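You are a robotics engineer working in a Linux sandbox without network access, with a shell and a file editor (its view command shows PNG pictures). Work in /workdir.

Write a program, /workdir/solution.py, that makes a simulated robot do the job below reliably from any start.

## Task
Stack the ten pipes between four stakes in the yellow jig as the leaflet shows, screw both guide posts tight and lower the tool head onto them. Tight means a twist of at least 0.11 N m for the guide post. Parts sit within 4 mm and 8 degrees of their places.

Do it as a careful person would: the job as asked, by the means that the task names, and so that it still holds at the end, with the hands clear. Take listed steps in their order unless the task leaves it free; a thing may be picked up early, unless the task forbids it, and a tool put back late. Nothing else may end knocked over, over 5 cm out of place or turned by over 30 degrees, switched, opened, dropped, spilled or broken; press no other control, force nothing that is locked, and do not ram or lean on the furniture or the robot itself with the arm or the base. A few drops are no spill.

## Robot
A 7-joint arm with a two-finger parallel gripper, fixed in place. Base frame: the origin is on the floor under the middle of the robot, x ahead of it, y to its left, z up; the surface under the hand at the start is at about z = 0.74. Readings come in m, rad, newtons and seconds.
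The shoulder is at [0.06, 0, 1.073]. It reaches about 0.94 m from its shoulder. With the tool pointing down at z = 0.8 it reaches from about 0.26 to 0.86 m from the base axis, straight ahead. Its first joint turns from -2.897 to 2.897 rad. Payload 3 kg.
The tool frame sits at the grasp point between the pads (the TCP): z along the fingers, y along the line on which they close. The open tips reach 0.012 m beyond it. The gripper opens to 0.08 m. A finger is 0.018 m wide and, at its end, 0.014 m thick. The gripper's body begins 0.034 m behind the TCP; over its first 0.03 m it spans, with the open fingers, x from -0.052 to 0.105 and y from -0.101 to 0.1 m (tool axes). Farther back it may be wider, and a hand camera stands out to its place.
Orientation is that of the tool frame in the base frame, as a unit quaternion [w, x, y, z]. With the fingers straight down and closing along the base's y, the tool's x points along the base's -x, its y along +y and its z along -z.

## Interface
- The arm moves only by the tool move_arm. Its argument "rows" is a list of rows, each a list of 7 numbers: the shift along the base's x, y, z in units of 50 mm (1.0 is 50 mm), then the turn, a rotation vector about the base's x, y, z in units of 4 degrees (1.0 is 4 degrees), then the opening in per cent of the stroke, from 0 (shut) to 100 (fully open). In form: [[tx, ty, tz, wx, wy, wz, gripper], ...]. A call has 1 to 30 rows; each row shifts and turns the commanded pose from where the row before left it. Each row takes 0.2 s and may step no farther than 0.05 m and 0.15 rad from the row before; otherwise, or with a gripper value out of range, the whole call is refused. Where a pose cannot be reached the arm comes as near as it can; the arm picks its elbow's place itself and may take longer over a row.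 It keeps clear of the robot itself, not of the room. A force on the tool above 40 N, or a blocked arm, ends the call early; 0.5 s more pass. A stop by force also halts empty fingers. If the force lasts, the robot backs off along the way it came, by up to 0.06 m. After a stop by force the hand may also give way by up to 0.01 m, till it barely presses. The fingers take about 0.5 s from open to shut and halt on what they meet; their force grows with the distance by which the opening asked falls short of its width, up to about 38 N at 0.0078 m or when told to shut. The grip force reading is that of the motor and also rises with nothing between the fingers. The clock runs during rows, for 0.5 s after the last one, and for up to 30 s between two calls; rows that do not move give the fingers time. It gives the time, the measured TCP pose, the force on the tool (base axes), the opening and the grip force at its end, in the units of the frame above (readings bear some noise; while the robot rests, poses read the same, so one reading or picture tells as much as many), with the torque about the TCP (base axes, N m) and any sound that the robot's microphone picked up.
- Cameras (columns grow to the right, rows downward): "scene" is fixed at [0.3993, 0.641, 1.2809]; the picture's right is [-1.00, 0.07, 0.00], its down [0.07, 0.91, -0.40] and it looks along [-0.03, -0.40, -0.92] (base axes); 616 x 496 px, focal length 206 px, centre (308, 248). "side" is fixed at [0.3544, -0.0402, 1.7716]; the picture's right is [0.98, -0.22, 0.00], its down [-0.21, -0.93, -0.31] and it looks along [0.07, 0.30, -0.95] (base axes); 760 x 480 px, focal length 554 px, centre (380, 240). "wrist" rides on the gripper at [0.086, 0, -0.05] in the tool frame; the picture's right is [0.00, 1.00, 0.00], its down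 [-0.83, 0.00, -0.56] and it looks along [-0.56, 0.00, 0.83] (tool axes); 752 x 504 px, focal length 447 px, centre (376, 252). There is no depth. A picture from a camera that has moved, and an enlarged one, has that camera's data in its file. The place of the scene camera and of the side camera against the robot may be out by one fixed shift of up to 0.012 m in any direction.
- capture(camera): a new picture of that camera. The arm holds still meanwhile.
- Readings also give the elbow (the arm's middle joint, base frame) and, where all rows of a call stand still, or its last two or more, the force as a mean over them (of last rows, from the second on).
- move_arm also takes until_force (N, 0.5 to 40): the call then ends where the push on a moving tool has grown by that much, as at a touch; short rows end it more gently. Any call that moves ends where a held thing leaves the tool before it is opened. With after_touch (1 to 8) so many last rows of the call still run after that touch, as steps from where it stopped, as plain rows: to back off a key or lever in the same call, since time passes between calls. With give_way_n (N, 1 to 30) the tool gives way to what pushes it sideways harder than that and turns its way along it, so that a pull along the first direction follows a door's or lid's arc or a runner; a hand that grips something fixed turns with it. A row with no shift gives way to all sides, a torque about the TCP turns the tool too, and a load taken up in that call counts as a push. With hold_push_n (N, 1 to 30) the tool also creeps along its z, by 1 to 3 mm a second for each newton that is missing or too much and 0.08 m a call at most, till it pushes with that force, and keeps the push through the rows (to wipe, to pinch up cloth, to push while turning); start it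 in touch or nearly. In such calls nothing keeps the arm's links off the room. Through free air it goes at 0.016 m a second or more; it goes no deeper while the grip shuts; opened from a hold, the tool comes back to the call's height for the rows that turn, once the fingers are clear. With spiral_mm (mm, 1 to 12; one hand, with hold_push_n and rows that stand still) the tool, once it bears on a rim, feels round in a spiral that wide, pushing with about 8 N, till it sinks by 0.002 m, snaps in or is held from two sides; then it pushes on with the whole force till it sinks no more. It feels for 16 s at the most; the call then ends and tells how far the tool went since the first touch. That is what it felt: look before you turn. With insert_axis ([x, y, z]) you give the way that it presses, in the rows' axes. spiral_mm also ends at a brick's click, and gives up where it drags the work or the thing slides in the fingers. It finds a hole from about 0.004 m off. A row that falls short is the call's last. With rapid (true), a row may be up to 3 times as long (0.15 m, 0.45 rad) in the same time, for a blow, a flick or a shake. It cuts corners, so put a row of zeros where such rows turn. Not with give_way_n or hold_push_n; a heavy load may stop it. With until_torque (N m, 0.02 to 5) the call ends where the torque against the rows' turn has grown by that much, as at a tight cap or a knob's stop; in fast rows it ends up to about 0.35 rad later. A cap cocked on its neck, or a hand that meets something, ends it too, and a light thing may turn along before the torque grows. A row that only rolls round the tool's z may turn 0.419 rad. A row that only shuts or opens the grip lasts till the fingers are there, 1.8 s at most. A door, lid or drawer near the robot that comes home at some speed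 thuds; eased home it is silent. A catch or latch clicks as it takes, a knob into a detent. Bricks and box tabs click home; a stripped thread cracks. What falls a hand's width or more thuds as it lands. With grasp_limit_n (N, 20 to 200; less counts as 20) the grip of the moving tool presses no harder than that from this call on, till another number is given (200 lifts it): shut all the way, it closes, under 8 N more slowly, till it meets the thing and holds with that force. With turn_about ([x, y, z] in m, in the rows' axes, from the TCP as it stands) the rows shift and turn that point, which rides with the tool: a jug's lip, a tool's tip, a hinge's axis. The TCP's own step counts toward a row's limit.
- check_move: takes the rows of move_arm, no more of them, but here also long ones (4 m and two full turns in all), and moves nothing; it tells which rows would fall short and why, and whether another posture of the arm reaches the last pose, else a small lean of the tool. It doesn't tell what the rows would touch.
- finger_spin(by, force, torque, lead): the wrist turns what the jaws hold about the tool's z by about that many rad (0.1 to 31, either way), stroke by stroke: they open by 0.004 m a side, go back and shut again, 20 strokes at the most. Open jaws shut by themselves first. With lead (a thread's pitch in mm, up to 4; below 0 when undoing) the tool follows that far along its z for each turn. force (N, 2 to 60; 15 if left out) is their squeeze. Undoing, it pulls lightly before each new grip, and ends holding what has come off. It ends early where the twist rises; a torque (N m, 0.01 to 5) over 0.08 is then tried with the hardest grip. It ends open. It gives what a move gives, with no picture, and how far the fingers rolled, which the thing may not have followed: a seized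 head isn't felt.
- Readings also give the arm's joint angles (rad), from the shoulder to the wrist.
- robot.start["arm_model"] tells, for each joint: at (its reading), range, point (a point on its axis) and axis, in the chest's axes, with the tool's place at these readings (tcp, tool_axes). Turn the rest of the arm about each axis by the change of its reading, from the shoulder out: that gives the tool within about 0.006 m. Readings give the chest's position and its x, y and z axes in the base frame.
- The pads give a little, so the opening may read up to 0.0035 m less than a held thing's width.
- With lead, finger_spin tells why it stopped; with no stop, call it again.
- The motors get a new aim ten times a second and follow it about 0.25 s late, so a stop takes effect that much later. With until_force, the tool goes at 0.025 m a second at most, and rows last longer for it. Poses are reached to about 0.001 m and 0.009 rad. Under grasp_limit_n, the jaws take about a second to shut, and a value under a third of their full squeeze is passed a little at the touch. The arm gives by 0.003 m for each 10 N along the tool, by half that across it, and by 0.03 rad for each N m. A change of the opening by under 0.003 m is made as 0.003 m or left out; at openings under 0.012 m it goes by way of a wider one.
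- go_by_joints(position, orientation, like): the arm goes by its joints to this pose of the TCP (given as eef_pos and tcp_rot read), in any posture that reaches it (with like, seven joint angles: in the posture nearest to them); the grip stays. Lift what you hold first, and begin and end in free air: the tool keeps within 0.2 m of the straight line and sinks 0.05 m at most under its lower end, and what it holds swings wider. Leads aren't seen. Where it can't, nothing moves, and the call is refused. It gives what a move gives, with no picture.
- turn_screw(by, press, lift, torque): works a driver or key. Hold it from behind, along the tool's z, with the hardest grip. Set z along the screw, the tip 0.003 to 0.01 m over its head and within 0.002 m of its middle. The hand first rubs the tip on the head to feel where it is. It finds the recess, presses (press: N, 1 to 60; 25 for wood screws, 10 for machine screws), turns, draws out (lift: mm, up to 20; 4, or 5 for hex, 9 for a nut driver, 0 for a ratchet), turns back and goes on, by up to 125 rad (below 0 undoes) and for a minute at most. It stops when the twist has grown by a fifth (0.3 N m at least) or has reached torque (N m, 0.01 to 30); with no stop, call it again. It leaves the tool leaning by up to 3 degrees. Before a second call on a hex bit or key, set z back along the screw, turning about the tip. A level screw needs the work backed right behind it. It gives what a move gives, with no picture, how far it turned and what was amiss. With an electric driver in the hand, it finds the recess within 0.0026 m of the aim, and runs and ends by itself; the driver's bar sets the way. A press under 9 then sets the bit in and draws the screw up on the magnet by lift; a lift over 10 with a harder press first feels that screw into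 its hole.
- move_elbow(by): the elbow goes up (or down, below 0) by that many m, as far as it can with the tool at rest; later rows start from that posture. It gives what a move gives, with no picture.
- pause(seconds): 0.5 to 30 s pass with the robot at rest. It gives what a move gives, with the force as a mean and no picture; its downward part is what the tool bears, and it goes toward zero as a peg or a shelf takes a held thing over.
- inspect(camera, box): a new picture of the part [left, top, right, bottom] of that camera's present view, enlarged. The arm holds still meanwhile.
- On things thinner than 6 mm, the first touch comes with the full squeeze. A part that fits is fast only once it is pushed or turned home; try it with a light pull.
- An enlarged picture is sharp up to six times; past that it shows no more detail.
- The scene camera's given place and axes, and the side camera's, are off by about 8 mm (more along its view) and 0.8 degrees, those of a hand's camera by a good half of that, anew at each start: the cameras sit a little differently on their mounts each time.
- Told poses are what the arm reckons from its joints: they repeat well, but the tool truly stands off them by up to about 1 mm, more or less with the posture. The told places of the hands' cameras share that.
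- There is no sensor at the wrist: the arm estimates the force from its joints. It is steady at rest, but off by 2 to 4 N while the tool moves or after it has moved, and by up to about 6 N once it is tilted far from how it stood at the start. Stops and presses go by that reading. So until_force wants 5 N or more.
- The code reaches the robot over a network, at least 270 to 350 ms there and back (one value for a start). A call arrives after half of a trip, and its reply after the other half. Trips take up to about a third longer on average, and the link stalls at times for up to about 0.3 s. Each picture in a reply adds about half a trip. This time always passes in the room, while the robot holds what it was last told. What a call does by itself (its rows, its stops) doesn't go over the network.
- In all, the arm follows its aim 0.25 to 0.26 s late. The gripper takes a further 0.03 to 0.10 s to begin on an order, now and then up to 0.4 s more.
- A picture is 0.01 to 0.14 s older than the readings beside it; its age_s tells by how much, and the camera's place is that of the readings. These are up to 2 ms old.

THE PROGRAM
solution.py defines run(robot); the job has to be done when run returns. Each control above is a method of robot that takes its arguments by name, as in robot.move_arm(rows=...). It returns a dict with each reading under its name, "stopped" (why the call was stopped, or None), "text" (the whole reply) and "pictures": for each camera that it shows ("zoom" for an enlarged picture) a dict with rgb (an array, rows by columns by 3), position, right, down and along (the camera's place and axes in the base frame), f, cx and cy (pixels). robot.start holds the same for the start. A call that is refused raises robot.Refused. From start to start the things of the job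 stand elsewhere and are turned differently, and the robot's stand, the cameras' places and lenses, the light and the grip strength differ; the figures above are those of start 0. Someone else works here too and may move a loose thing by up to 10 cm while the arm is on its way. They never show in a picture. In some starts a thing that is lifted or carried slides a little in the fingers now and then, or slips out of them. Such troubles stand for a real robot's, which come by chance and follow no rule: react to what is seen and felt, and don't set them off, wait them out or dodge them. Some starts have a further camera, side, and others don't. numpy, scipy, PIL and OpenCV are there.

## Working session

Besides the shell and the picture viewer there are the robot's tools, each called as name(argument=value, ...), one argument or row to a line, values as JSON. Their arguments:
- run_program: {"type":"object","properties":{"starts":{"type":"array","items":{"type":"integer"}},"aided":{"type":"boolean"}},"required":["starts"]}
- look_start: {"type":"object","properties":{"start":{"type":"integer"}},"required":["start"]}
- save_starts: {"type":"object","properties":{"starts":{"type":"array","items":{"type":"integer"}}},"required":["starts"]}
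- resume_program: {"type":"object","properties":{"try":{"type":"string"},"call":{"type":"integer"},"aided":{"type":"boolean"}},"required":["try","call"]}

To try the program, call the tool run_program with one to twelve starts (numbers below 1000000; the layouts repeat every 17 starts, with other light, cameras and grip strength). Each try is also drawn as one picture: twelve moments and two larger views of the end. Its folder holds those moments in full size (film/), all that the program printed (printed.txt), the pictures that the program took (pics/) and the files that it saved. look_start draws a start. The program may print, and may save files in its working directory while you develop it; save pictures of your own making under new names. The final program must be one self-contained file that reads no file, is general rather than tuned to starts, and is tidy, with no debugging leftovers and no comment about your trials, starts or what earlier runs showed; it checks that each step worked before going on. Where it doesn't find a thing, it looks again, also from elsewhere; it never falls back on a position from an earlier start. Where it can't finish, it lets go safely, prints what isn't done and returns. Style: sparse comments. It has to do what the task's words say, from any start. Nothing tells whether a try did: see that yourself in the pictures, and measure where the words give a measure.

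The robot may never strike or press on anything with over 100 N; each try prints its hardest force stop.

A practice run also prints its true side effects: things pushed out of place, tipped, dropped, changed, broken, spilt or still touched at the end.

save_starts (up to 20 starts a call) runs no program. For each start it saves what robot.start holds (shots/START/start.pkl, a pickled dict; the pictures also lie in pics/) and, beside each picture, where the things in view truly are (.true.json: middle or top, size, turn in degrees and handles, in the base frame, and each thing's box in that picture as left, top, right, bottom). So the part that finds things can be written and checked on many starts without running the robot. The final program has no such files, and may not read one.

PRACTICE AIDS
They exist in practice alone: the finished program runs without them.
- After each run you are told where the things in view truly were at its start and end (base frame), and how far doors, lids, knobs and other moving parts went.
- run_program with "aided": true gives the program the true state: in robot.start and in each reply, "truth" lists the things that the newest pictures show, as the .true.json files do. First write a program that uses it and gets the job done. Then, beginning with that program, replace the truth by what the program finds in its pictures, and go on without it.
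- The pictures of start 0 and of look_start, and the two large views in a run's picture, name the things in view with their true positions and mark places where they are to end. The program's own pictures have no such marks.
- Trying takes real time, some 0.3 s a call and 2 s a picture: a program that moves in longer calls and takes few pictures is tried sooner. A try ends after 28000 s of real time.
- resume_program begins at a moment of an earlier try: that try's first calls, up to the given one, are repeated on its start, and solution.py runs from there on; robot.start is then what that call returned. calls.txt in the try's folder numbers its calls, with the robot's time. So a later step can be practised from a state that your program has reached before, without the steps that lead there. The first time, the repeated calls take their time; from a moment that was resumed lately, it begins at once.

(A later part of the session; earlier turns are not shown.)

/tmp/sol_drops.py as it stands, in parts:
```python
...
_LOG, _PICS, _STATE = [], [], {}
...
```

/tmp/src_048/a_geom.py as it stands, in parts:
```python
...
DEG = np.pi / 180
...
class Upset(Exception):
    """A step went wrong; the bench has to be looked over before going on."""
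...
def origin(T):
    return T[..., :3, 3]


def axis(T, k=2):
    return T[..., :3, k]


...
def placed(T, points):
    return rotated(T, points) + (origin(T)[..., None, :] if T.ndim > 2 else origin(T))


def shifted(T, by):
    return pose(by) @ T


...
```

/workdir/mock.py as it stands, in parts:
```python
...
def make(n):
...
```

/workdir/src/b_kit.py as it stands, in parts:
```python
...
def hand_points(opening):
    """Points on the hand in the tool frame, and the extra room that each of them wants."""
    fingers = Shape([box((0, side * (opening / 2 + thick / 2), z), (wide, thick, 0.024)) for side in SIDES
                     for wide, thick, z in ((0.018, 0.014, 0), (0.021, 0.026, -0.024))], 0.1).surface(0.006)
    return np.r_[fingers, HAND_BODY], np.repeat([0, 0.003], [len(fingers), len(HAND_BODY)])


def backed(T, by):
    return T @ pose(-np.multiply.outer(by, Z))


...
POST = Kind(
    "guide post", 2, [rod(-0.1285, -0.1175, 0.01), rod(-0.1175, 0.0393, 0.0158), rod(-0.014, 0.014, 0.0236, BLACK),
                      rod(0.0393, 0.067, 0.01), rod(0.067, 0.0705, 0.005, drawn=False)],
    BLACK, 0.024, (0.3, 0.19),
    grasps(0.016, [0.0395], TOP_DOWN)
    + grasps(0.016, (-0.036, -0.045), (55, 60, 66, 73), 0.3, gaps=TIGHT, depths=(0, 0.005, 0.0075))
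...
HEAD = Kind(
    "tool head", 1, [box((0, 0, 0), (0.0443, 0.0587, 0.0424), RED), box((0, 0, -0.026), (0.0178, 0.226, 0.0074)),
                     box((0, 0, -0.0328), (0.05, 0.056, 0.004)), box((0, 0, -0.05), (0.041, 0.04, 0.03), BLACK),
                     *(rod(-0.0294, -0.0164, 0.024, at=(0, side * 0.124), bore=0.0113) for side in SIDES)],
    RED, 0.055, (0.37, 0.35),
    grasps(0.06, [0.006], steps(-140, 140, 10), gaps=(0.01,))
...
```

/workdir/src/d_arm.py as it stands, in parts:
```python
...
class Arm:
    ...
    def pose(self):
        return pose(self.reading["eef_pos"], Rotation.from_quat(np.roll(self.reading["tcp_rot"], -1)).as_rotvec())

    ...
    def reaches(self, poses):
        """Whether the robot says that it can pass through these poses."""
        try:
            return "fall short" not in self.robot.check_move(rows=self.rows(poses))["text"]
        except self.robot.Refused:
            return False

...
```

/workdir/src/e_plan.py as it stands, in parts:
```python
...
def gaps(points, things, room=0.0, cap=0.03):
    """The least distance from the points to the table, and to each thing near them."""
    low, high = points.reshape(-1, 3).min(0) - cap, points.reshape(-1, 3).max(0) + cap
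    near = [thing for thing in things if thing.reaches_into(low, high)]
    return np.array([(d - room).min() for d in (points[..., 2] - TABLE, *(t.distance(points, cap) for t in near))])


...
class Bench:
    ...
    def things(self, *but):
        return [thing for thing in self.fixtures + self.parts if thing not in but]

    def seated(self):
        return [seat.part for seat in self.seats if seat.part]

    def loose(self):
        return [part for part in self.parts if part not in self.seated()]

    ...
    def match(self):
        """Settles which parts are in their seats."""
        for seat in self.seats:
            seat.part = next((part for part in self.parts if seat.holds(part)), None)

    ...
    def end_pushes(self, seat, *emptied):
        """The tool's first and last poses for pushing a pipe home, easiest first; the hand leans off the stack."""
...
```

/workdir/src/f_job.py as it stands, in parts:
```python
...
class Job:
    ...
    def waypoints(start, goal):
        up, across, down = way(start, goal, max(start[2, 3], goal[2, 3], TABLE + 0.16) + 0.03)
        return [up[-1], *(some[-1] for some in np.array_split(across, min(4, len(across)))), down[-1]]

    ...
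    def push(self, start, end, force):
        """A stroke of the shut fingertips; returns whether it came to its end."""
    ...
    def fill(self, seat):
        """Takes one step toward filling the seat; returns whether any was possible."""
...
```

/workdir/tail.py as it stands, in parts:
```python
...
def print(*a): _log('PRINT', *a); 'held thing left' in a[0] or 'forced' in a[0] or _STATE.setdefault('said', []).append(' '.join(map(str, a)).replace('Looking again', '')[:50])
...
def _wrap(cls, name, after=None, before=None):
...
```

```bash
cd /workdir && cat > t_h3.py <<'E'
import sys
from mock import *
rng=np.random.default_rng(int(sys.argv[1])); ok=0; N=int(sys.argv[2])
for trial in range(N):
    n=int(rng.integers(17)); job=make(n); job.quiet=True; b=job.bench
    for s in b.seats[:16]:
        p=sorted([p for p in b.parts if p.kind is s.kind and p not in b.seated()],key=lambda p:origin(p.pose)@axis(b.frame,1))[0]; p.pose=s.rest; b.match()
    job.tight={s for s in b.seats if s.kind is POST and s.part}
    part=[p for p in b.loose() if p.kind is HEAD][0]
    while True:
        u,v,yaw,k=rng.normal(0,.04),rng.uniform(-.2,-.09),rng.choice([90,270])+rng.normal(0,15),rng.choice([0,1,1,1,2])
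        T=b.frame@pose((u,v,0),yaw*DEG*Z)@HEAD.lying[k]
        if gaps(placed(T,HEAD.skin),b.things(part))[1:].min(initial=1)>0: break
    part.pose=T; t=time.time()
    for _ in range(8):
        if part in b.seated() or not (job.fill(b.seats[-1])): break
        b.match()
    ok+=part in b.seated()
    print(n,round(u*1e3),round(v*1e3),round(yaw),k,part in b.seated(),len(job.hops),'%.0f'%(time.time()-t),flush=True)
print(ok,N)
E
(timeout 500 python t_h3.py 1 22 > /tmp/h1.txt & timeout 500 python t_h3.py 2 22 > /tmp/h2.txt; wait); paste /tmp/h1.txt /tmp/h2.txt
```

```text
8 33 -184 250 1 True 1 0	14 -21 -110 53 1 True 2 7
5 18 -109 95 1 True 2 8	10 46 -179 274 0 True 1 0
1 1 -141 79 1 True 2 8	3 39 -183 265 1 True 1 0
13 -19 -150 266 0 True 1 0	11 18 -130 261 2 True 2 9
15 -10 -117 86 1 True 2 9	6 -36 -162 93 1 True 2 9
8 -17 -182 88 2 True 3 18	15 16 -165 301 2 True 3 18
4 -44 -115 121 1 True 2 8	9 -69 -189 283 1 True 1 0
15 27 -142 273 1 True 1 0	15 -7 -135 84 2 True 3 17
7 -4 -144 271 0 True 1 0	8 45 -123 69 1 True 2 8
2 29 -179 74 0 True 1 0	15 49 -158 306 2 True 3 17
11 -1 -148 265 2 True 3 17	1 -11 -178 280 1 True 1 0
0 11 -121 93 2 True 3 14	3 -7 -198 254 2 True 3 14
7 10 -126 265 2 True 2 7	4 -97 -132 91 1 True 2 8
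14 -4 -127 93 1 True 2 7	15 -50 -175 95 1 True 2 8
15 -48 -193 100 1 True 1 0	1 -30 -199 76 1 True 1 0
2 0 -165 103 1 True 2 7	1 -27 -157 267 1 True 1 0
9 -4 -171 106 1 True 2 7	10 -17 -177 80 1 True 2 7
1 -6 -158 95 1 True 2 7	5 -63 -169 284 2 True 3 14
2 34 -130 100 1 False 0 9	4 98 -138 83 1 True 2 7
5 15 -178 296 2 True 3 14	1 -42 -150 95 1 True 2 7
2 -28 -172 87 0 True 1 0	15 36 -194 255 2 True 3 16
11 1 -159 97 1 True 2 7	10 31 -172 89 1 True 2 7
21 22	22 22
```

```bash
cd /workdir && cat > knock.py <<'E'
# knocks a covered pipe backward just before the head is fetched
_fill = Job.fill
def _fill2(self, seat):
    if seat.kind is HEAD and _S >= 30000 and not _STATE.get('knocked'):
        _STATE['knocked'] = True
        s = self.bench.seats[4 + (1, 2, 5, 0, 1, 2)[_S % 6]]
        s.part.pose = shifted(s.rest, -0.003 * _V)
        for start, home in self.bench.end_pushes(s):
            hand = placed(np.array([backed(start, 0.04), start, home]), hand_points(0)[0])
            if gaps(hand, self.bench.loose()).min() > 0.003 and self.arm.reaches([*self.waypoints(self.arm.aim, backed(start, 0.06)), start, home]):
                self.push(start, shifted(home, 0.007 * _V), 25); _STATE.setdefault('said', []).append('KNOCK'); break
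        s.part.pose = s.rest
        raise Upset('forced')
    return _fill(self, seat)
Job.fill = _fill2
_wrap(Job, 'uncover', lambda r, s, seat: _STATE.setdefault('said', []).append('uncover %s' % r))
E
cat build.py; python build.py tail drops knock
```

```text
import sys,dev
open('/workdir/solution.py','w').write(dev.source()+''.join(open(f'/workdir/{t}.py').read() for t in sys.argv[1:]))
```

run_program(
  starts=[5008,5009,5010,5011,5012,5013,30000,30001,30002,30007],
  aided=true,
)

```text
start 5008: the program ran to its end; ended at 1078 s after 393 calls; force stops 0; side effects: none; picture: runs/052_start5008/film.png
truly, at the start (base frame, m): short pipe middle [0.133, 0.556, 0.771], turned 45.0 degrees; short pipe middle [0.504, 0.185, 0.771], turned 45.0 degrees; short pipe middle [0.176, 0.603, 0.771], turned 45.0 degrees; short pipe middle [0.545, 0.234, 0.771], turned 45.0 degrees; short pipe middle [0.218, 0.652, 0.771], turned 45.0 degrees; short pipe middle [0.591, 0.279, 0.771], turned 45.0 degrees; short pipe middle [0.266, 0.694, 0.771], turned 45.0 degrees; short pipe middle [0.634, 0.326, 0.771], turned 45.0 degrees; short pipe middle [0.309, 0.742, 0.771], turned 45.0 degrees; short pipe middle [0.686, 0.365, 0.771], turned 45.0 degrees; blue stake middle [0.066, 0.688, 0.783], turned -45.0 degrees; blue stake middle [0.104, 0.727, 0.783], turned -45.0 degrees; blue stake middle [0.143, 0.765, 0.783], turned -45.0 degrees; blue stake middle [0.182, 0.804, 0.783], turned -45.0 degrees; red tool head middle [0.31, 0.332, 0.783], turned -43.0 degrees; guide post middle [0.658, 0.148, 0.854], turned -45.0 degrees
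truly, at the end (base frame, m): short pipe middle [0.447, 0.421, 0.791], turned -45.0 degrees; short pipe middle [0.42, 0.449, 0.79], turned -45.0 degrees; short pipe middle [0.393, 0.477, 0.79], turned -45.0 degrees; short pipe middle [0.365, 0.504, 0.791], turned -45.0 degrees; short pipe middle [0.434, 0.435, 0.818], turned -45.0 degrees; short pipe middle [0.406, 0.462, 0.818], turned -45.0 degrees; short pipe middle [0.379, 0.491, 0.818], turned -45.0 degrees; short pipe middle [0.42, 0.449, 0.845], turned -45.0 degrees; short pipe middle [0.393, 0.476, 0.845], turned -45.0 degrees; short pipe middle [0.406, 0.462, 0.872], turned -45.0 degrees; blue stake middle [0.497, 0.436, 0.789], turned -45.0 degrees; blue stake middle [0.38, 0.554, 0.789], turned -30.0 degrees; blue stake middle [0.434, 0.373, 0.789], turned -45.0 degrees; blue stake middle [0.316, 0.49, 0.789], turned -30.0 degrees; red tool head middle [0.406, 0.463, 0.939], turned 135.0 degrees; guide post middle [0.319, 0.551, 0.862], turned 1.0 degrees
[": a tool head isn't where it should be.", 'DROP tool head 0.74', 'Done: the stack is built, the posts are tight, the', '10 pipe 1.6 4 stake 0.9 1 head 1.4 1 post 0.7'] [2.  1.1 1.4]

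start 5009: the program ran to its end; ended at 1380 s after 560 calls; force stops 0; side effects: none; picture: runs/052_start5009/film.png
truly, at the start (base frame, m): short pipe middle [0.204, 0.556, 0.771], turned 45.0 degrees; short pipe middle [0.574, 0.185, 0.771], turned 45.0 degrees; short pipe middle [0.247, 0.603, 0.771], turned 45.0 degrees; short pipe middle [0.616, 0.234, 0.771], turned 45.0 degrees; short pipe middle [0.289, 0.652, 0.771], turned 45.0 degrees; short pipe middle [0.662, 0.279, 0.771], turned 45.0 degrees; short pipe middle [0.337, 0.694, 0.771], turned 45.0 degrees; short pipe middle [0.705, 0.326, 0.771], turned 45.0 degrees; short pipe middle [0.379, 0.742, 0.771], turned 45.0 degrees; short pipe middle [0.757, 0.365, 0.771], turned 45.0 degrees; blue stake middle [0.136, 0.688, 0.783], turned -45.0 degrees; blue stake middle [0.175, 0.727, 0.783], turned -45.0 degrees; blue stake middle [0.214, 0.765, 0.783], turned -45.0 degrees; blue stake middle [0.253, 0.804, 0.783], turned -45.0 degrees; red tool head middle [0.38, 0.361, 0.783], turned -44.0 degrees; guide post middle [0.728, 0.148, 0.854], turned -45.0 degrees
truly, at the end (base frame, m): short pipe middle [0.518, 0.422, 0.79], turned -45.0 degrees; short pipe middle [0.491, 0.449, 0.79], turned -45.0 degrees; short pipe middle [0.463, 0.477, 0.79], turned -45.0 degrees; short pipe middle [0.436, 0.504, 0.79], turned -45.0 degrees; short pipe middle [0.505, 0.435, 0.818], turned -45.0 degrees; short pipe middle [0.477, 0.463, 0.818], turned -45.0 degrees; short pipe middle [0.449, 0.49, 0.818], turned -45.0 degrees; short pipe middle [0.491, 0.449, 0.845], turned -45.0 degrees; short pipe middle [0.463, 0.476, 0.845], turned -45.0 degrees; short pipe middle [0.478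, 0.464, 0.872], turned -45.0 degrees; blue stake middle [0.568, 0.436, 0.789], turned -45.0 degrees; blue stake middle [0.45, 0.554, 0.789], turned -30.0 degrees; blue stake middle [0.504, 0.373, 0.789], turned -86.0 degrees; blue stake middle [0.108, 0.196, 0.052], turned -39.0 degrees; red tool head middle [0.38, 0.361, 0.783], turned -44.0 degrees; guide post middle [0.728, 0.148, 0.854], turned -45.0 degrees
['LOST stake at [-83. -45. 171.]', 'Stopping: no stake can be brought to its place.', 'Not done: place stake (1), place tool head (1), pl', '10 pipe 1.9 4 stake 840.8 1 head 210.7 1 post 279.8'] [2.  1.1 1. ]

start 5010: the program ran to its end; ended at 910 s after 361 calls; force stops 0; side effects: none; picture: runs/052_start5010/film.png
truly, at the start (base frame, m): short pipe middle [0.31, 0.52, 0.771], turned 45.0 degrees; short pipe middle [0.68, 0.15, 0.771], turned 45.0 degrees; short pipe middle [0.353, 0.568, 0.771], turned 45.0 degrees; short pipe middle [0.722, 0.199, 0.771], turned 45.0 degrees; short pipe middle [0.395, 0.616, 0.771], turned 45.0 degrees; short pipe middle [0.768, 0.243, 0.771], turned 45.0 degrees; short pipe middle [0.443, 0.659, 0.771], turned 45.0 degrees; short pipe middle [0.811, 0.291, 0.771], turned 45.0 degrees; short pipe middle [0.485, 0.707, 0.771], turned 45.0 degrees; short pipe middle [0.863, 0.33, 0.771], turned 45.0 degrees; blue stake middle [0.242, 0.652, 0.783], turned -45.0 degrees; blue stake middle [0.281, 0.691, 0.783], turned -45.0 degrees; blue stake middle [0.32, 0.73, 0.783], turned -45.0 degrees; blue stake middle [0.359, 0.769, 0.783], turned -45.0 degrees; red tool head middle [0.515, 0.334, 0.783], turned 176.0 degrees; guide post middle [0.834, 0.113, 0.854], turned -45.0 degrees
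truly, at the end (base frame, m): short pipe middle [0.624, 0.386, 0.79], turned -45.0 degrees; short pipe middle [0.597, 0.414, 0.79], turned -45.0 degrees; short pipe middle [0.569, 0.441, 0.79], turned -45.0 degrees; short pipe middle [0.542, 0.469, 0.791], turned -45.0 degrees; short pipe middle [0.61, 0.4, 0.818], turned -45.0 degrees; short pipe middle [0.583, 0.428, 0.818], turned -45.0 degrees; short pipe middle [0.556, 0.455, 0.818], turned -45.0 degrees; short pipe middle [0.596, 0.413, 0.845], turned -45.0 degrees; short pipe middle [0.583, 0.427, 0.873], turned -45.0 degrees; short pipe middle [0.57, 0.442, 0.845], turned 135.0 degrees; blue stake middle [0.674, 0.401, 0.789], turned -63.0 degrees; blue stake middle [0.557, 0.518, 0.789], turned -45.0 degrees; blue stake middle [0.61, 0.337, 0.789], turned -28.0 degrees; blue stake middle [0.493, 0.455, 0.789], turned -60.0 degrees; red tool head middle [0.52, 0.33, 0.783], turned 135.0 degrees; guide post middle [0.496, 0.515, 0.862], turned 0.0 degrees
['LOST guide post at [292.  41. 290.]', 'push False True 23.6', 'uncover False', 'push False True 23.6', 'uncover False', 'NUDGE', 'push False True 23.6', 'uncover False', 'push False True 23.6', 'uncover False', 'Stopping: no guide post can be brought to its plac', 'Not done: place tool head (1), place guide post (1', '10 pipe 1.2 4 stake 0.9 1 head 195.3 1 post 0.8'] [1.2 0.5 0.7]

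start 5011: the program ran to its end; ended at 967 s after 369 calls; force stops 0; side effects: none; picture: runs/052_start5011/film.png
truly, at the start (base frame, m): short pipe middle [0.204, 0.556, 0.771], turned 45.0 degrees; short pipe middle [0.574, 0.185, 0.771], turned 45.0 degrees; short pipe middle [0.247, 0.603, 0.771], turned 45.0 degrees; short pipe middle [0.616, 0.234, 0.771], turned 45.0 degrees; short pipe middle [0.289, 0.652, 0.771], turned 45.0 degrees; short pipe middle [0.662, 0.279, 0.771], turned 45.0 degrees; short pipe middle [0.337, 0.694, 0.771], turned 45.0 degrees; short pipe middle [0.705, 0.326, 0.771], turned 45.0 degrees; short pipe middle [0.38, 0.742, 0.771], turned 45.0 degrees; short pipe middle [0.757, 0.365, 0.771], turned 45.0 degrees; blue stake middle [0.136, 0.688, 0.783], turned -45.0 degrees; blue stake middle [0.175, 0.727, 0.783], turned -45.0 degrees; blue stake middle [0.214, 0.765, 0.783], turned -45.0 degrees; blue stake middle [0.253, 0.804, 0.783], turned -45.0 degrees; red tool head middle [0.384, 0.321, 0.783], turned -47.0 degrees; guide post middle [0.728, 0.148, 0.854], turned -45.0 degrees
truly, at the end (base frame, m): short pipe middle [0.49, 0.448, 0.791], turned -45.0 degrees; short pipe middle [0.519, 0.422, 0.79], turned -45.0 degrees; short pipe middle [0.436, 0.503, 0.791], turned -45.0 degrees; short pipe middle [0.464, 0.477, 0.791], turned -45.0 degrees; short pipe middle [0.477, 0.463, 0.818], turned -45.0 degrees; short pipe middle [0.505, 0.435, 0.818], turned -45.0 degrees; short pipe middle [0.491, 0.449, 0.845], turned -45.0 degrees; short pipe middle [0.45, 0.49, 0.818], turned -45.0 degrees; short pipe middle [0.477, 0.462, 0.873], turned -45.0 degrees; short pipe middle [0.464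, 0.477, 0.845], turned -45.0 degrees; blue stake middle [0.568, 0.436, 0.789], turned -45.0 degrees; blue stake middle [0.451, 0.554, 0.789], turned -30.0 degrees; blue stake middle [0.505, 0.373, 0.789], turned -59.0 degrees; blue stake middle [0.387, 0.49, 0.789], turned -30.0 degrees; red tool head middle [0.477, 0.463, 0.94], turned -45.0 degrees; guide post middle [0.39, 0.551, 0.862], turned 1.0 degrees
['DROP tool head 0.18', 'Done: the stack is built, the posts are tight, the', '10 pipe 1.5 4 stake 1.4 1 head 0.3 1 post 1.0'] [1.5 1.  0.4]

start 5012: the program ran to its end; ended at 966 s after 369 calls; force stops 0; side effects: none; picture: runs/052_start5012/film.png
truly, at the start (base frame, m): short pipe middle [0.274, 0.485, 0.771], turned 45.0 degrees; short pipe middle [0.645, 0.114, 0.771], turned 45.0 degrees; short pipe middle [0.318, 0.532, 0.771], turned 45.0 degrees; short pipe middle [0.687, 0.163, 0.771], turned 45.0 degrees; short pipe middle [0.36, 0.581, 0.771], turned 45.0 degrees; short pipe middle [0.732, 0.208, 0.771], turned 45.0 degrees; short pipe middle [0.407, 0.624, 0.771], turned 45.0 degrees; short pipe middle [0.775, 0.255, 0.771], turned 45.0 degrees; short pipe middle [0.45, 0.671, 0.771], turned 45.0 degrees; short pipe middle [0.827, 0.294, 0.771], turned 45.0 degrees; blue stake middle [0.207, 0.617, 0.783], turned -45.0 degrees; blue stake middle [0.246, 0.656, 0.783], turned -45.0 degrees; blue stake middle [0.285, 0.695, 0.783], turned -45.0 degrees; blue stake middle [0.324, 0.734, 0.783], turned -45.0 degrees; red tool head middle [0.46, 0.273, 0.783], turned -51.0 degrees; guide post middle [0.799, 0.078, 0.854], turned -45.0 degrees
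truly, at the end (base frame, m): short pipe middle [0.562, 0.379, 0.79], turned -45.0 degrees; short pipe middle [0.589, 0.351, 0.79], turned -45.0 degrees; short pipe middle [0.508, 0.434, 0.791], turned -45.0 degrees; short pipe middle [0.534, 0.406, 0.791], turned -45.0 degrees; short pipe middle [0.549, 0.393, 0.818], turned -45.0 degrees; short pipe middle [0.576, 0.365, 0.818], turned -45.0 degrees; short pipe middle [0.562, 0.379, 0.845], turned -45.0 degrees; short pipe middle [0.521, 0.42, 0.818], turned -45.0 degrees; short pipe middle [0.548, 0.392, 0.873], turned -45.0 degrees; short pipe middle [0.535, 0.406, 0.845], turned -45.0 degrees; blue stake middle [0.639, 0.366, 0.789], turned -60.0 degrees; blue stake middle [0.521, 0.483, 0.789], turned -45.0 degrees; blue stake middle [0.575, 0.302, 0.789], turned -60.0 degrees; blue stake middle [0.458, 0.419, 0.789], turned -29.0 degrees; red tool head middle [0.549, 0.392, 0.94], turned -45.0 degrees; guide post middle [0.46, 0.48, 0.862], turned -2.0 degrees
['DROP tool head 0.46', 'Done: the stack is built, the posts are tight, the', '10 pipe 1.5 4 stake 0.8 1 head 1.2 1 post 0.5'] [1.4 0.9 0.4]

start 5013: the program ran to its end; ended at 982 s after 369 calls; force stops 0; side effects: none; picture: runs/052_start5013/film.png
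truly, at the start (base frame, m): short pipe middle [0.168, 0.52, 0.771], turned 45.0 degrees; short pipe middle [0.539, 0.15, 0.771], turned 45.0 degrees; short pipe middle [0.212, 0.568, 0.771], turned 45.0 degrees; short pipe middle [0.58, 0.199, 0.771], turned 45.0 degrees; short pipe middle [0.254, 0.616, 0.771], turned 45.0 degrees; short pipe middle [0.626, 0.243, 0.771], turned 45.0 degrees; short pipe middle [0.301, 0.659, 0.771], turned 45.0 degrees; short pipe middle [0.669, 0.291, 0.771], turned 45.0 degrees; short pipe middle [0.344, 0.707, 0.771], turned 45.0 degrees; short pipe middle [0.721, 0.329, 0.771], turned 45.0 degrees; blue stake middle [0.101, 0.652, 0.783], turned -45.0 degrees; blue stake middle [0.14, 0.691, 0.783], turned -45.0 degrees; blue stake middle [0.179, 0.73, 0.783], turned -45.0 degrees; blue stake middle [0.218, 0.769, 0.783], turned -45.0 degrees; red tool head middle [0.354, 0.284, 0.783], turned -48.0 degrees; guide post middle [0.693, 0.113, 0.854], turned -45.0 degrees
truly, at the end (base frame, m): short pipe middle [0.483, 0.386, 0.791], turned -45.0 degrees; short pipe middle [0.456, 0.414, 0.79], turned -45.0 degrees; short pipe middle [0.428, 0.441, 0.79], turned -45.0 degrees; short pipe middle [0.4, 0.468, 0.79], turned -45.0 degrees; short pipe middle [0.469, 0.4, 0.818], turned -45.0 degrees; short pipe middle [0.442, 0.428, 0.818], turned -45.0 degrees; short pipe middle [0.415, 0.456, 0.818], turned -45.0 degrees; short pipe middle [0.456, 0.414, 0.845], turned -45.0 degrees; short pipe middle [0.429, 0.441, 0.845], turned -45.0 degrees; short pipe middle [0.442, 0.428, 0.873], turned -45.0 degrees; blue stake middle [0.533, 0.401, 0.789], turned -44.0 degrees; blue stake middle [0.415, 0.519, 0.789], turned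 -30.0 degrees; blue stake middle [0.469, 0.337, 0.789], turned -45.0 degrees; blue stake middle [0.352, 0.455, 0.789], turned -45.0 degrees; red tool head middle [0.442, 0.428, 0.94], turned -45.0 degrees; guide post middle [0.354, 0.515, 0.862], turned 1.0 degrees
['DROP tool head 0.54', 'Done: the stack is built, the posts are tight, the', '10 pipe 1.2 4 stake 0.8 1 head 0.3 1 post 0.5'] [1.6 0.7 0.8]

start 30000: the program ran to its end; ended at 1426 s after 524 calls; force stops 1, the hardest at 40 N; side effects: none; picture: runs/052_start30000/film.png
truly, at the start (base frame, m): short pipe middle [0.31, 0.52, 0.771], turned 45.0 degrees; short pipe middle [0.68, 0.15, 0.771], turned 45.0 degrees; short pipe middle [0.353, 0.568, 0.771], turned 45.0 degrees; short pipe middle [0.722, 0.199, 0.771], turned 45.0 degrees; short pipe middle [0.395, 0.616, 0.771], turned 45.0 degrees; short pipe middle [0.768, 0.243, 0.771], turned 45.0 degrees; short pipe middle [0.443, 0.659, 0.771], turned 45.0 degrees; short pipe middle [0.811, 0.291, 0.771], turned 45.0 degrees; short pipe middle [0.486, 0.707, 0.771], turned 45.0 degrees; short pipe middle [0.863, 0.329, 0.771], turned 45.0 degrees; blue stake middle [0.242, 0.652, 0.783], turned -45.0 degrees; blue stake middle [0.281, 0.691, 0.783], turned -45.0 degrees; blue stake middle [0.32, 0.73, 0.783], turned -45.0 degrees; blue stake middle [0.359, 0.769, 0.783], turned -45.0 degrees; red tool head middle [0.515, 0.333, 0.783], turned 176.0 degrees; guide post middle [0.834, 0.113, 0.854], turned -45.0 degrees
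truly, at the end (base frame, m): short pipe middle [0.624, 0.386, 0.79], turned -45.0 degrees; short pipe middle [0.597, 0.413, 0.79], turned -45.0 degrees; short pipe middle [0.57, 0.442, 0.79], turned -45.0 degrees; short pipe middle [0.542, 0.468, 0.79], turned -45.0 degrees; short pipe middle [0.611, 0.401, 0.818], turned -45.0 degrees; short pipe middle [0.583, 0.427, 0.818], turned -45.0 degrees; short pipe middle [0.557, 0.456, 0.818], turned -45.0 degrees; short pipe middle [0.598, 0.414, 0.845], turned -45.0 degrees; short pipe middle [0.57, 0.442, 0.845], turned -45.0 degrees; short pipe middle [0.583, 0.427, 0.872], turned 135.0 degrees; blue stake middle [0.674, 0.401, 0.789], turned -60.0 degrees; blue stake middle [0.557, 0.518, 0.789], turned -45.0 degrees; blue stake middle [0.611, 0.337, 0.789], turned -30.0 degrees; blue stake middle [0.493, 0.455, 0.789], turned -59.0 degrees; red tool head middle [0.584, 0.428, 0.94], turned 135.0 degrees; guide post middle [0.496, 0.515, 0.862], turned -41.0 degrees
['LOST guide post at [184.  23. 363.]', 'HARD guide post [] [192.  81.  29.]', ': stopped in row 2: the force on the tool passed i', ": the guide post doesn't go into its place.", 'Done: the stack is built, the posts are tight, the', '10 pipe 1.7 4 stake 1.2 1 head 1.1 1 post 0.8'] [2.5 1.6 1.5]

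start 30001: the program ran to its end; ended at 933 s after 359 calls; force stops 0; side effects: none; picture: runs/052_start30001/film.png
truly, at the start (base frame, m): short pipe middle [0.204, 0.556, 0.771], turned 45.0 degrees; short pipe middle [0.574, 0.185, 0.771], turned 45.0 degrees; short pipe middle [0.247, 0.603, 0.771], turned 45.0 degrees; short pipe middle [0.616, 0.234, 0.771], turned 45.0 degrees; short pipe middle [0.289, 0.652, 0.771], turned 45.0 degrees; short pipe middle [0.662, 0.279, 0.771], turned 45.0 degrees; short pipe middle [0.337, 0.694, 0.771], turned 45.0 degrees; short pipe middle [0.705, 0.326, 0.771], turned 45.0 degrees; short pipe middle [0.38, 0.742, 0.771], turned 45.0 degrees; short pipe middle [0.757, 0.365, 0.771], turned 45.0 degrees; blue stake middle [0.136, 0.688, 0.783], turned -45.0 degrees; blue stake middle [0.175, 0.727, 0.783], turned -45.0 degrees; blue stake middle [0.214, 0.765, 0.783], turned -45.0 degrees; blue stake middle [0.253, 0.804, 0.783], turned -45.0 degrees; red tool head middle [0.384, 0.321, 0.783], turned -47.0 degrees; guide post middle [0.728, 0.148, 0.854], turned -45.0 degrees
truly, at the end (base frame, m): short pipe middle [0.491, 0.449, 0.79], turned -45.0 degrees; short pipe middle [0.518, 0.421, 0.79], turned -45.0 degrees; short pipe middle [0.436, 0.504, 0.79], turned -45.0 degrees; short pipe middle [0.464, 0.477, 0.79], turned -45.0 degrees; short pipe middle [0.477, 0.463, 0.818], turned -45.0 degrees; short pipe middle [0.505, 0.436, 0.818], turned -45.0 degrees; short pipe middle [0.491, 0.449, 0.845], turned -45.0 degrees; short pipe middle [0.45, 0.491, 0.818], turned -45.0 degrees; short pipe middle [0.478, 0.463, 0.872], turned -45.0 degrees; short pipe middle [0.464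, 0.477, 0.845], turned -45.0 degrees; blue stake middle [0.568, 0.436, 0.789], turned -44.0 degrees; blue stake middle [0.45, 0.554, 0.789], turned -30.0 degrees; blue stake middle [0.504, 0.373, 0.789], turned -59.0 degrees; blue stake middle [0.387, 0.49, 0.789], turned -30.0 degrees; red tool head middle [0.478, 0.463, 0.94], turned -45.0 degrees; guide post middle [0.39, 0.551, 0.862], turned 1.0 degrees
['Done: the stack is built, the posts are tight, the', '10 pipe 1.3 4 stake 0.9 1 head 1.1 1 post 1.0'] [1.5 0.9 0.5]

start 30002: the program ran to its end; ended at 1184 s after 435 calls; force stops 1, the hardest at 46 N; side effects: none; picture: runs/052_start30002/film.png
truly, at the start (base frame, m): short pipe middle [0.274, 0.485, 0.771], turned 45.0 degrees; short pipe middle [0.645, 0.114, 0.771], turned 45.0 degrees; short pipe middle [0.318, 0.532, 0.771], turned 45.0 degrees; short pipe middle [0.686, 0.163, 0.771], turned 45.0 degrees; short pipe middle [0.36, 0.581, 0.771], turned 45.0 degrees; short pipe middle [0.732, 0.208, 0.771], turned 45.0 degrees; short pipe middle [0.407, 0.624, 0.771], turned 45.0 degrees; short pipe middle [0.775, 0.256, 0.771], turned 45.0 degrees; short pipe middle [0.45, 0.671, 0.771], turned 45.0 degrees; short pipe middle [0.827, 0.294, 0.771], turned 45.0 degrees; blue stake middle [0.207, 0.617, 0.783], turned -45.0 degrees; blue stake middle [0.246, 0.656, 0.783], turned -45.0 degrees; blue stake middle [0.285, 0.695, 0.783], turned -45.0 degrees; blue stake middle [0.324, 0.734, 0.783], turned -45.0 degrees; red tool head middle [0.459, 0.273, 0.783], turned -51.0 degrees; guide post middle [0.799, 0.078, 0.854], turned -45.0 degrees
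truly, at the end (base frame, m): short pipe middle [0.589, 0.351, 0.79], turned -45.0 degrees; short pipe middle [0.563, 0.38, 0.79], turned -45.0 degrees; short pipe middle [0.534, 0.406, 0.79], turned -45.0 degrees; short pipe middle [0.506, 0.433, 0.79], turned -45.0 degrees; short pipe middle [0.574, 0.364, 0.818], turned -45.0 degrees; short pipe middle [0.552, 0.396, 0.818], turned -45.0 degrees; short pipe middle [0.52, 0.42, 0.818], turned -45.0 degrees; short pipe middle [0.561, 0.378, 0.845], turned -45.0 degrees; short pipe middle [0.532, 0.404, 0.845], turned -45.0 degrees; short pipe middle [0.548, 0.392, 0.872], turned -45.0 degrees; blue stake middle [0.639, 0.366, 0.789], turned -60.0 degrees; blue stake middle [0.521, 0.483, 0.789], turned -45.0 degrees; blue stake middle [0.575, 0.302, 0.789], turned -60.0 degrees; blue stake middle [0.457, 0.42, 0.789], turned -29.0 degrees; red tool head middle [0.548, 0.392, 0.94], turned -45.0 degrees; guide post middle [0.46, 0.48, 0.862], turned 0.0 degrees
['KNOCK', ': the arm fell short.', ': the arm fell short.', ': the arm fell short.', "HARD None ['by'] [ -4.  96. 159.]", ': the arm fell short.', 'push True False 0.0', 'Not done: push pipe home (1)', '10 pipe 5.2 4 stake 0.7 1 head 0.7 1 post 0.5'] [1.4 0.9 0.7]

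start 30007: the program ran to its end; ended at 956 s after 358 calls; force stops 0; side effects: none; picture: runs/052_start30007/film.png
truly, at the start (base frame, m): short pipe middle [0.133, 0.485, 0.771], turned 45.0 degrees; short pipe middle [0.504, 0.114, 0.771], turned 45.0 degrees; short pipe middle [0.176, 0.532, 0.771], turned 45.0 degrees; short pipe middle [0.545, 0.163, 0.771], turned 45.0 degrees; short pipe middle [0.218, 0.581, 0.771], turned 45.0 degrees; short pipe middle [0.591, 0.208, 0.771], turned 45.0 degrees; short pipe middle [0.266, 0.624, 0.771], turned 45.0 degrees; short pipe middle [0.634, 0.256, 0.771], turned 45.0 degrees; short pipe middle [0.309, 0.671, 0.771], turned 45.0 degrees; short pipe middle [0.686, 0.294, 0.771], turned 45.0 degrees; blue stake middle [0.066, 0.617, 0.783], turned -45.0 degrees; blue stake middle [0.104, 0.656, 0.783], turned -45.0 degrees; blue stake middle [0.143, 0.695, 0.783], turned -45.0 degrees; blue stake middle [0.182, 0.734, 0.783], turned -45.0 degrees; red tool head middle [0.276, 0.296, 0.783], turned -50.0 degrees; guide post middle [0.658, 0.078, 0.854], turned -45.0 degrees
truly, at the end (base frame, m): short pipe middle [0.448, 0.351, 0.79], turned -45.0 degrees; short pipe middle [0.421, 0.379, 0.79], turned -45.0 degrees; short pipe middle [0.393, 0.406, 0.79], turned -45.0 degrees; short pipe middle [0.365, 0.433, 0.79], turned -45.0 degrees; short pipe middle [0.435, 0.365, 0.818], turned -45.0 degrees; short pipe middle [0.407, 0.392, 0.818], turned -45.0 degrees; short pipe middle [0.379, 0.42, 0.818], turned -45.0 degrees; short pipe middle [0.421, 0.379, 0.845], turned -45.0 degrees; short pipe middle [0.393, 0.406, 0.845], turned -45.0 degrees; short pipe middle [0.407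, 0.393, 0.872], turned -45.0 degrees; blue stake middle [0.497, 0.365, 0.789], turned -45.0 degrees; blue stake middle [0.38, 0.483, 0.789], turned -29.0 degrees; blue stake middle [0.434, 0.302, 0.789], turned -45.0 degrees; blue stake middle [0.316, 0.419, 0.789], turned -61.0 degrees; red tool head middle [0.407, 0.393, 0.94], turned -45.0 degrees; guide post middle [0.319, 0.48, 0.862], turned 15.0 degrees
['Done: the stack is built, the posts are tight, the', '10 pipe 1.2 4 stake 0.9 1 head 0.3 1 post 0.5'] [2.  1.3 0.9]
```

```bash
cd /workdir; awk '/left the tool/{f=1} f' runs/052_start5010/log.txt | grep -v "align pipe\|align stake\|mouth" | cut -c1-220 | head -60
```

```text
 807.8    move_arm {} z 1.0297 F [0.0, -1.0, 0.2] Tz 0.0 w 0.0 stopped in row 11: the held thing left the tool ['heard: thud']
 807.8 PRINT Looking again: stopped in row 11: the held thing left the tool; the commanded pose is now the measured one.
 812.0    move_arm {'until_force': 15} z 1.0791 F [-0.9, -0.3, -1.7] Tz -0.15 w 0.0079  
 816.9 STACK [ 0.3 23.6 -0.6  0.  -0.9  0.5  0.5 -1.   0.6 -0.7] err [['0.5'], ['23.3'], ['-0.1'], ['-0.1'], ['-0.6'], ['0.2'], ['0.4'], ['0.1'], ['-0.3'], ['-0.3']] [ -14. -194.  311.] tilt 16 yaw 0 span 0.373
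 832.4 search guide post 1 of 1 views 3 pic 67 t 0.6 [0.46] [336.  80.  11.] [-0.2, 0.98, 0.04]
 832.4 SQUARE 23.6
 840.1 SQUARE 23.6
 840.1 PLAN guide post 1 0 t 0.0 none
 840.1 PLAN guide post 1 15 t 0.1 none
 840.1 PLAN guide post 1 1015 t 0.1 none
 840.1 PUSH [361. -59.  19.] tilt 20 yaw 47 span 0.651 [-5.1 24.5  0. ]
 853.1    move_arm {'until_force': 7.5} z 0.7593 F [-0.7, -0.3, -1.1] Tz 0.15 w 0.0  
 853.1    feel short 0.7
 856.0    move_arm {'until_force': 10} z 0.7588 F [-1.8, -2.6, -0.4] Tz -0.09 w 0.0  
 872.6 search guide post 1 of 1 views 3 pic 71 t 0.7 [0.48] [332. 100.  11.] [-0.21, 0.98, 0.05]
 872.6 SQUARE 23.6
 872.6 PLAN guide post 1 0 t 0.0 none
 872.6 PLAN guide post 1 15 t 0.1 none
 872.6 PLAN guide post 1 1015 t 0.1 none
 886.7 search guide post 1 of 1 views 3 pic 74 t 0.7 [0.48] [332. 100.  11.] [-0.2, 0.98, 0.04]
 886.7 SQUARE 23.6
 886.7 PLAN guide post 1 0 t 0.0 none
 886.7 PLAN guide post 1 15 t 0.1 none
 886.7 PLAN guide post 1 1015 t 0.1 none
 899.4 search guide post 1 of 1 views 3 pic 77 t 0.6 [0.48] [332. 100.  11.] [-0.2, 0.98, 0.04]
 899.4 PLAN guide post 1 0 t 0.0 none
 899.4 PLAN guide post 1 15 t 0.1 none
 899.4 PLAN guide post 1 1015 t 0.1 none
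 899.4 PRINT Stopping: no guide post can be brought to its place.
 908.7 PRINT Not done: place tool head (1), place guide post (1), push pipe home (1), tighten guide post (1)
 908.7 FRAME [0.5839, 0.4267, 0.74]
 908.7 END short pipe [ 0.4 -0.5  0. ] -45.0 3
 908.7 END short pipe [0.2 0.3 0. ] -45.0 56
 908.7 END short pipe [ 0.  -0.5  0. ] -45.0 58
 908.7 END short pipe [-0.2  0.3  1. ] -45.0 24
 908.7 END short pipe [-0.  -0.5  0.4] -45.0 8
 908.7 END short pipe [-0.2  0.3  0.4] -45.0 47
 908.7 END short pipe [0.3 0.3 0.4] -45.0 73
 908.7 END short pipe [ 0.2 -1.2 -0.2] -45.0 20
 908.7 END short pipe [ 0.5 -0.5  0.2] -45.0 22
 908.7 END short pipe [ 0.   1.  -0.2] 135.0 23
 908.7 END blue stake [0.2 0.5 0. ] -63.0 0
 908.7 END blue stake [0.8 0.5 0. ] -45.0 0
 908.7 END blue stake [ 0.2 -0.   0. ] -28.0 0
 908.7 END blue stake [0.  0.7 0. ] -60.0 0
 908.7 END red tool head [  24.5 -113.6 -157. ] 135.0 0
 908.7 END guide post [0.7 0.3 0. ] 0.0 0
```

View /workdir/runs/052_start5010/film.png

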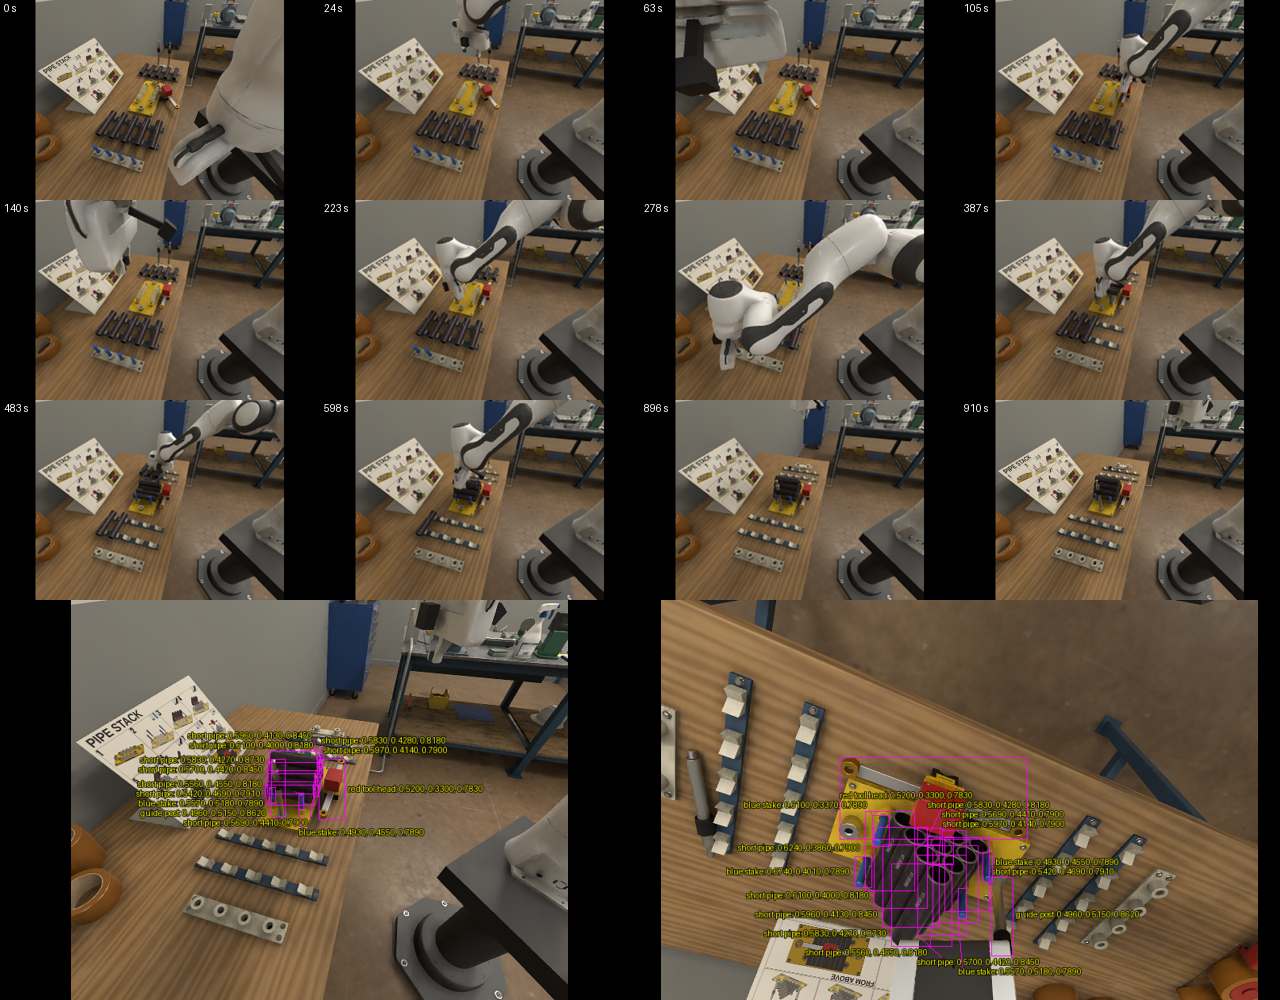

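```bash
cd /workdir && timeout 250 python t_case2.py 12 post 15 336 80 11 -0.2 0.98 0.04 | tail -16; echo; awk '/PUSH/{f=1} f' runs/052_start30002/log.txt | grep -v "align pipe\|align stake\|mouth\|END" | cut -c1-260 | head -44
```

```text
source [0. 0. 0.]
    -2.5 0.016 [ -7.   0. -60.] tilt  7 yaw   42 span 0.708 CRADLE -2.5 [ 10.  37. -12.] cost inf
    -2.8 0.016 [ -7.   0. -60.] tilt  7 yaw   42 span 0.708 CRADLE -2.8 [ 10.  40. -12.] cost inf
nudge [361. -59.  19.] tilt 20 yaw   46 span 0.651 [-5. 24.  0.] t5.6
False 10.812190294265747

 854.3 PUSH [ -0. -92.  92.] tilt 21 yaw 7 span 0.386 [-0.  16.5  0. ]
 863.5    move_arm {'until_force': 7.5} z 0.8324 F [1.9, -3.1, 4.2] Tz 0.14 w 0.0  
 863.5    feel short 0.5
 865.7    move_arm {'until_force': 25} z 0.8329 F [-2.8, -8.7, 5.8] Tz 0.03 w 0.0  
 868.5 PRINT Looking again: forced.
 872.8    move_arm {'until_force': 15} z 0.9350 F [0.3, -0.8, 1.6] Tz -0.02 w 0.008  
 875.5 STACK [-1.4  0.4 -1.5 -1.6 -2.1  4.6 -0.4  2.3  2.6 11.7] err [['-2.2'], ['-2.4'], ['-2.1'], ['-1.4'], ['-2.1'], ['-1.7'], ['-1.7'], ['-2.'], ['-2.2'], ['-2.3']] [ -15. -193.  311.] tilt 16 yaw -0 span 0.328
 892.7    align tool head 3 pic 66 0.62 moved [ 0.3 -0.6 -0.4] turn 0.4 err [-0.1 -0.9 -0.8]
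 892.7    align guide post 2 pic 66 0.36 moved [ 0.5  0.2 -0.5] turn 0.1 err [ 0.2 -0.2 -1.3]
 892.7 SQUARE 4.6
 892.7 PUSH [-0. 94. 92.] tilt 21 yaw 185 span 0.711 [  0.  -11.1   0. ]
 905.3 PRINT Looking again: the arm fell short.
 908.8    move_arm {'until_force': 15} z 0.8979 F [-0.2, -1.8, 2.9] Tz 0.1 w 0.008 stopped in row 2: TOUCH 
 921.0 STACK [-1.5  0.5 -1.5 -1.7 -2.2  4.5 -0.5  2.   2.5 13.7] err [['-2.3'], ['-2.3'], ['-2.1'], ['-1.5'], ['-2.2'], ['-1.8'], ['-1.7'], ['-2.2'], ['-2.3'], ['-2.5']] [ -15. -193.  311.] tilt 16 yaw 0 span 0.327
 938.2    align tool head 2 pic 70 0.38 moved [-0.5  0.2  0.7] turn 0.4 err [-0.6 -0.6 -0.1]
 938.2    align guide post 2 pic 70 0.35 moved [ 0.2 -0.3 -0.5] turn 0.2 err [248.   -0.9  -0.8]
 938.2    align guide post 3 pic 70 0.34 moved [ 0.   0.3 -0.1] turn 0.1 err [-0.3 -0.1 -0.8]
 938.2 SQUARE 4.5
 938.2 PUSH [-0. 94. 92.] tilt 21 yaw 185 span 0.711 [ -0. -11.   0.]
 957.9 PRINT Looking again: the arm fell short.
 961.7    move_arm {'until_force': 15} z 0.8978 F [-0.6, -2.1, 4.0] Tz 0.03 w 0.008 stopped in row 2: TOUCH 
 974.0 STACK [-1.5  0.5 -1.5 -1.7 -2.3  4.5 -0.5  1.8  2.2 13.5] err [['-2.2'], ['-2.3'], ['-2.1'], ['-1.4'], ['-2.3'], ['-1.8'], ['-1.7'], ['-2.5'], ['-2.6'], ['-2.6']] [ -15. -193.  311.] tilt 16 yaw 0 span 0.327
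 991.3    align tool head 2 pic 74 0.38 moved [-0.1 -0.2 -0.1] turn 0.2 err [-0.6 -0.7 -0.2]
 991.3    align guide post 2 pic 74 0.35 moved [ 0.2 -0.3 -0.2] turn 0.1 err [247.8  -0.9  -0.6]
 991.3    align guide post 3 pic 74 0.34 moved [-0.1  0.3 -0.2] turn 0.1 err [-0.3 -0.1 -0.9]
 991.3 SQUARE 4.5
 991.3 PUSH [-0. 94. 92.] tilt 21 yaw 185 span 0.711 [ -0. -11.   0.]
1011.1 PRINT Looking again: the arm fell short.
1014.9    move_arm {'until_force': 15} z 0.8981 F [0.7, -1.6, -0.2] Tz 0.0 w 0.008 stopped in row 2: TOUCH 
1027.1 STACK [-1.5  0.6 -1.4 -1.6 -2.3  4.5 -0.6  1.5  2.  13.7] err [['-2.2'], ['-2.2'], ['-2.'], ['-1.4'], ['-1.6'], ['-1.8'], ['-1.8'], ['-2.7'], ['-1.4'], ['-2.5']] [ -15. -193.  311.] tilt 16 yaw 0 span 0.327
1044.4    align tool head 2 pic 78 0.37 moved [ 0.1 -0.1 -0.1] turn 0.3 err [-0.5 -0.7 -0.3]
1044.4    align guide post 2 pic 78 0.32 moved [ 0.5 -0.4 -0.6] turn 0.1 err [248.2  -1.   -0.9]
1044.4    align guide post 3 pic 78 0.34 moved [-0.   0.2 -0.4] turn 0.1 err [-0.3 -0.2 -1.1]
1044.4 SQUARE 4.5
1044.4 PUSH [-0. 94. 92.] tilt 21 yaw 185 span 0.711 [ -0. -11.   0.]
1066.7    move_elbow {'by': 0.3} z 0.8990 F [3.1, -2.5, 8.1] Tz -0.08 w 0.0004 the force on the tool passed its limit at 46 N (the readings are from after the stop) ['out of reach, approached as far as the arm can: row 1', 'stops so far: 1, the hardest at 46 N
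1066.7 PRINT Looking again: the arm fell short.
1070.5    move_arm {'until_force': 15} z 0.9144 F [1.0, -1.4, 0.0] Tz -0.02 w 0.008  ['out of reach, approached as far as the arm can: row 3 (row 3: the arm is stretched; short by 0.006 m and 0.0 rad)', 'stops so far: 1, the hardest at 46 N']
1082.4 STACK [-0.1  1.9  0.1 -0.2 -1.1  4.8  0.6 -0.3 -2.4 17.7] err [['-0.9'], ['-0.9'], ['-0.5'], ['0.'], ['-0.4'], ['-1.5'], ['0.1'], ['-0.3'], ['-0.1'], ['-1.3']] [ -15. -193.  311.] tilt 16 yaw 0 span 0.327
1099.7    align tool head 2 pic 82 0.37 moved [-0.3 -0.  -0.2] turn 0.3 err [-0.8 -0.6 -0.5]
1099.7    align guide post 2 pic 82 0.33 moved [ 0.5 -0.2 -0.8] turn 0.2 err [248.2  -0.8  -1.1]
1099.7    align guide post 3 pic 82 0.32 moved [-0.2  0.4 -0.5] turn 0.1 err [-0.5 -0.1 -1.2]
1106.8 SQUARE 18.1
1106.8 PUSH [ -0. 104. 152.] tilt 0 yaw 5 span 0.641 [  0.  -24.6   0. ]
```

```bash
cd /workdir && ls runs | wc -l; for d in runs/0[2-5]*; do f=$d/printed.txt; [ -f $f ] && grep -q "LOST\|left the tool" $f && echo "$(basename $d) L$(( ${d##*start} % 17 )) $(grep -o "LOST [a-z ]*at \[[^]]*\]" $f | tr -s ' ' | tr '\n' ' ') $(grep -o "Done\|Not done\|stakes in" $f | head -1)"; done | cut -c1-150; ls -d runs/0[2-5]* | wc -l
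```

```text
255
022_start319 L13 LOST guide post at [271. 6. 363.]  Done
023_start333 L10 LOST stake at [ 73. -39. 185.]  Not done
024_start10001 L5 LOST stake at [-499. -102. 120.]  stakes in
025_start10006 L10 LOST stake at [-433. -6. 199.]  stakes in
025_start10010 L14 LOST stake at [-398. -9. 140.] LOST stake at [-319. 69. 171.]  stakes in
027_start6011 L10 LOST guide post at [360. -21. 267.]  Done
029_start402 L11 LOST tool head at [ 4. -140. 201.]  Done
029_start411 L3 LOST stake at [-88. 45. 171.]  Not done
029_start412 L4 LOST guide post at [126. 1. 289.]  Not done
031_start5002 L4 LOST guide post at [159. 13. 289.]  Done
031_start5007 L9 LOST stake at [-92. 45. 171.]  Not done
035_start5007 L9 LOST guide post at [251. 37. 289.]  Done
036_start10013 L0 LOST stake at [ 41. 1. 137.]  Not done
036_start10015 L2 LOST stake at [-327. -69. 138.]  Not done
038_start10019 L6 LOST stake at [ 445. -158. 34.]  stakes in
041_start510 L0 LOST stake at [-313. 48. 186.]  Done
045_start3011 L2 LOST guide post at [126. 0. 289.]  Done
051_start709 L12 LOST tool head at [ -10. -154. 218.]  Not done
052_start30000 L12 LOST guide post at [184. 23. 363.]  Done
052_start5009 L11 LOST stake at [-83. -45. 171.]  Not done
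052_start5010 L12 LOST guide post at [292. 41. 290.]  Not done
173
```

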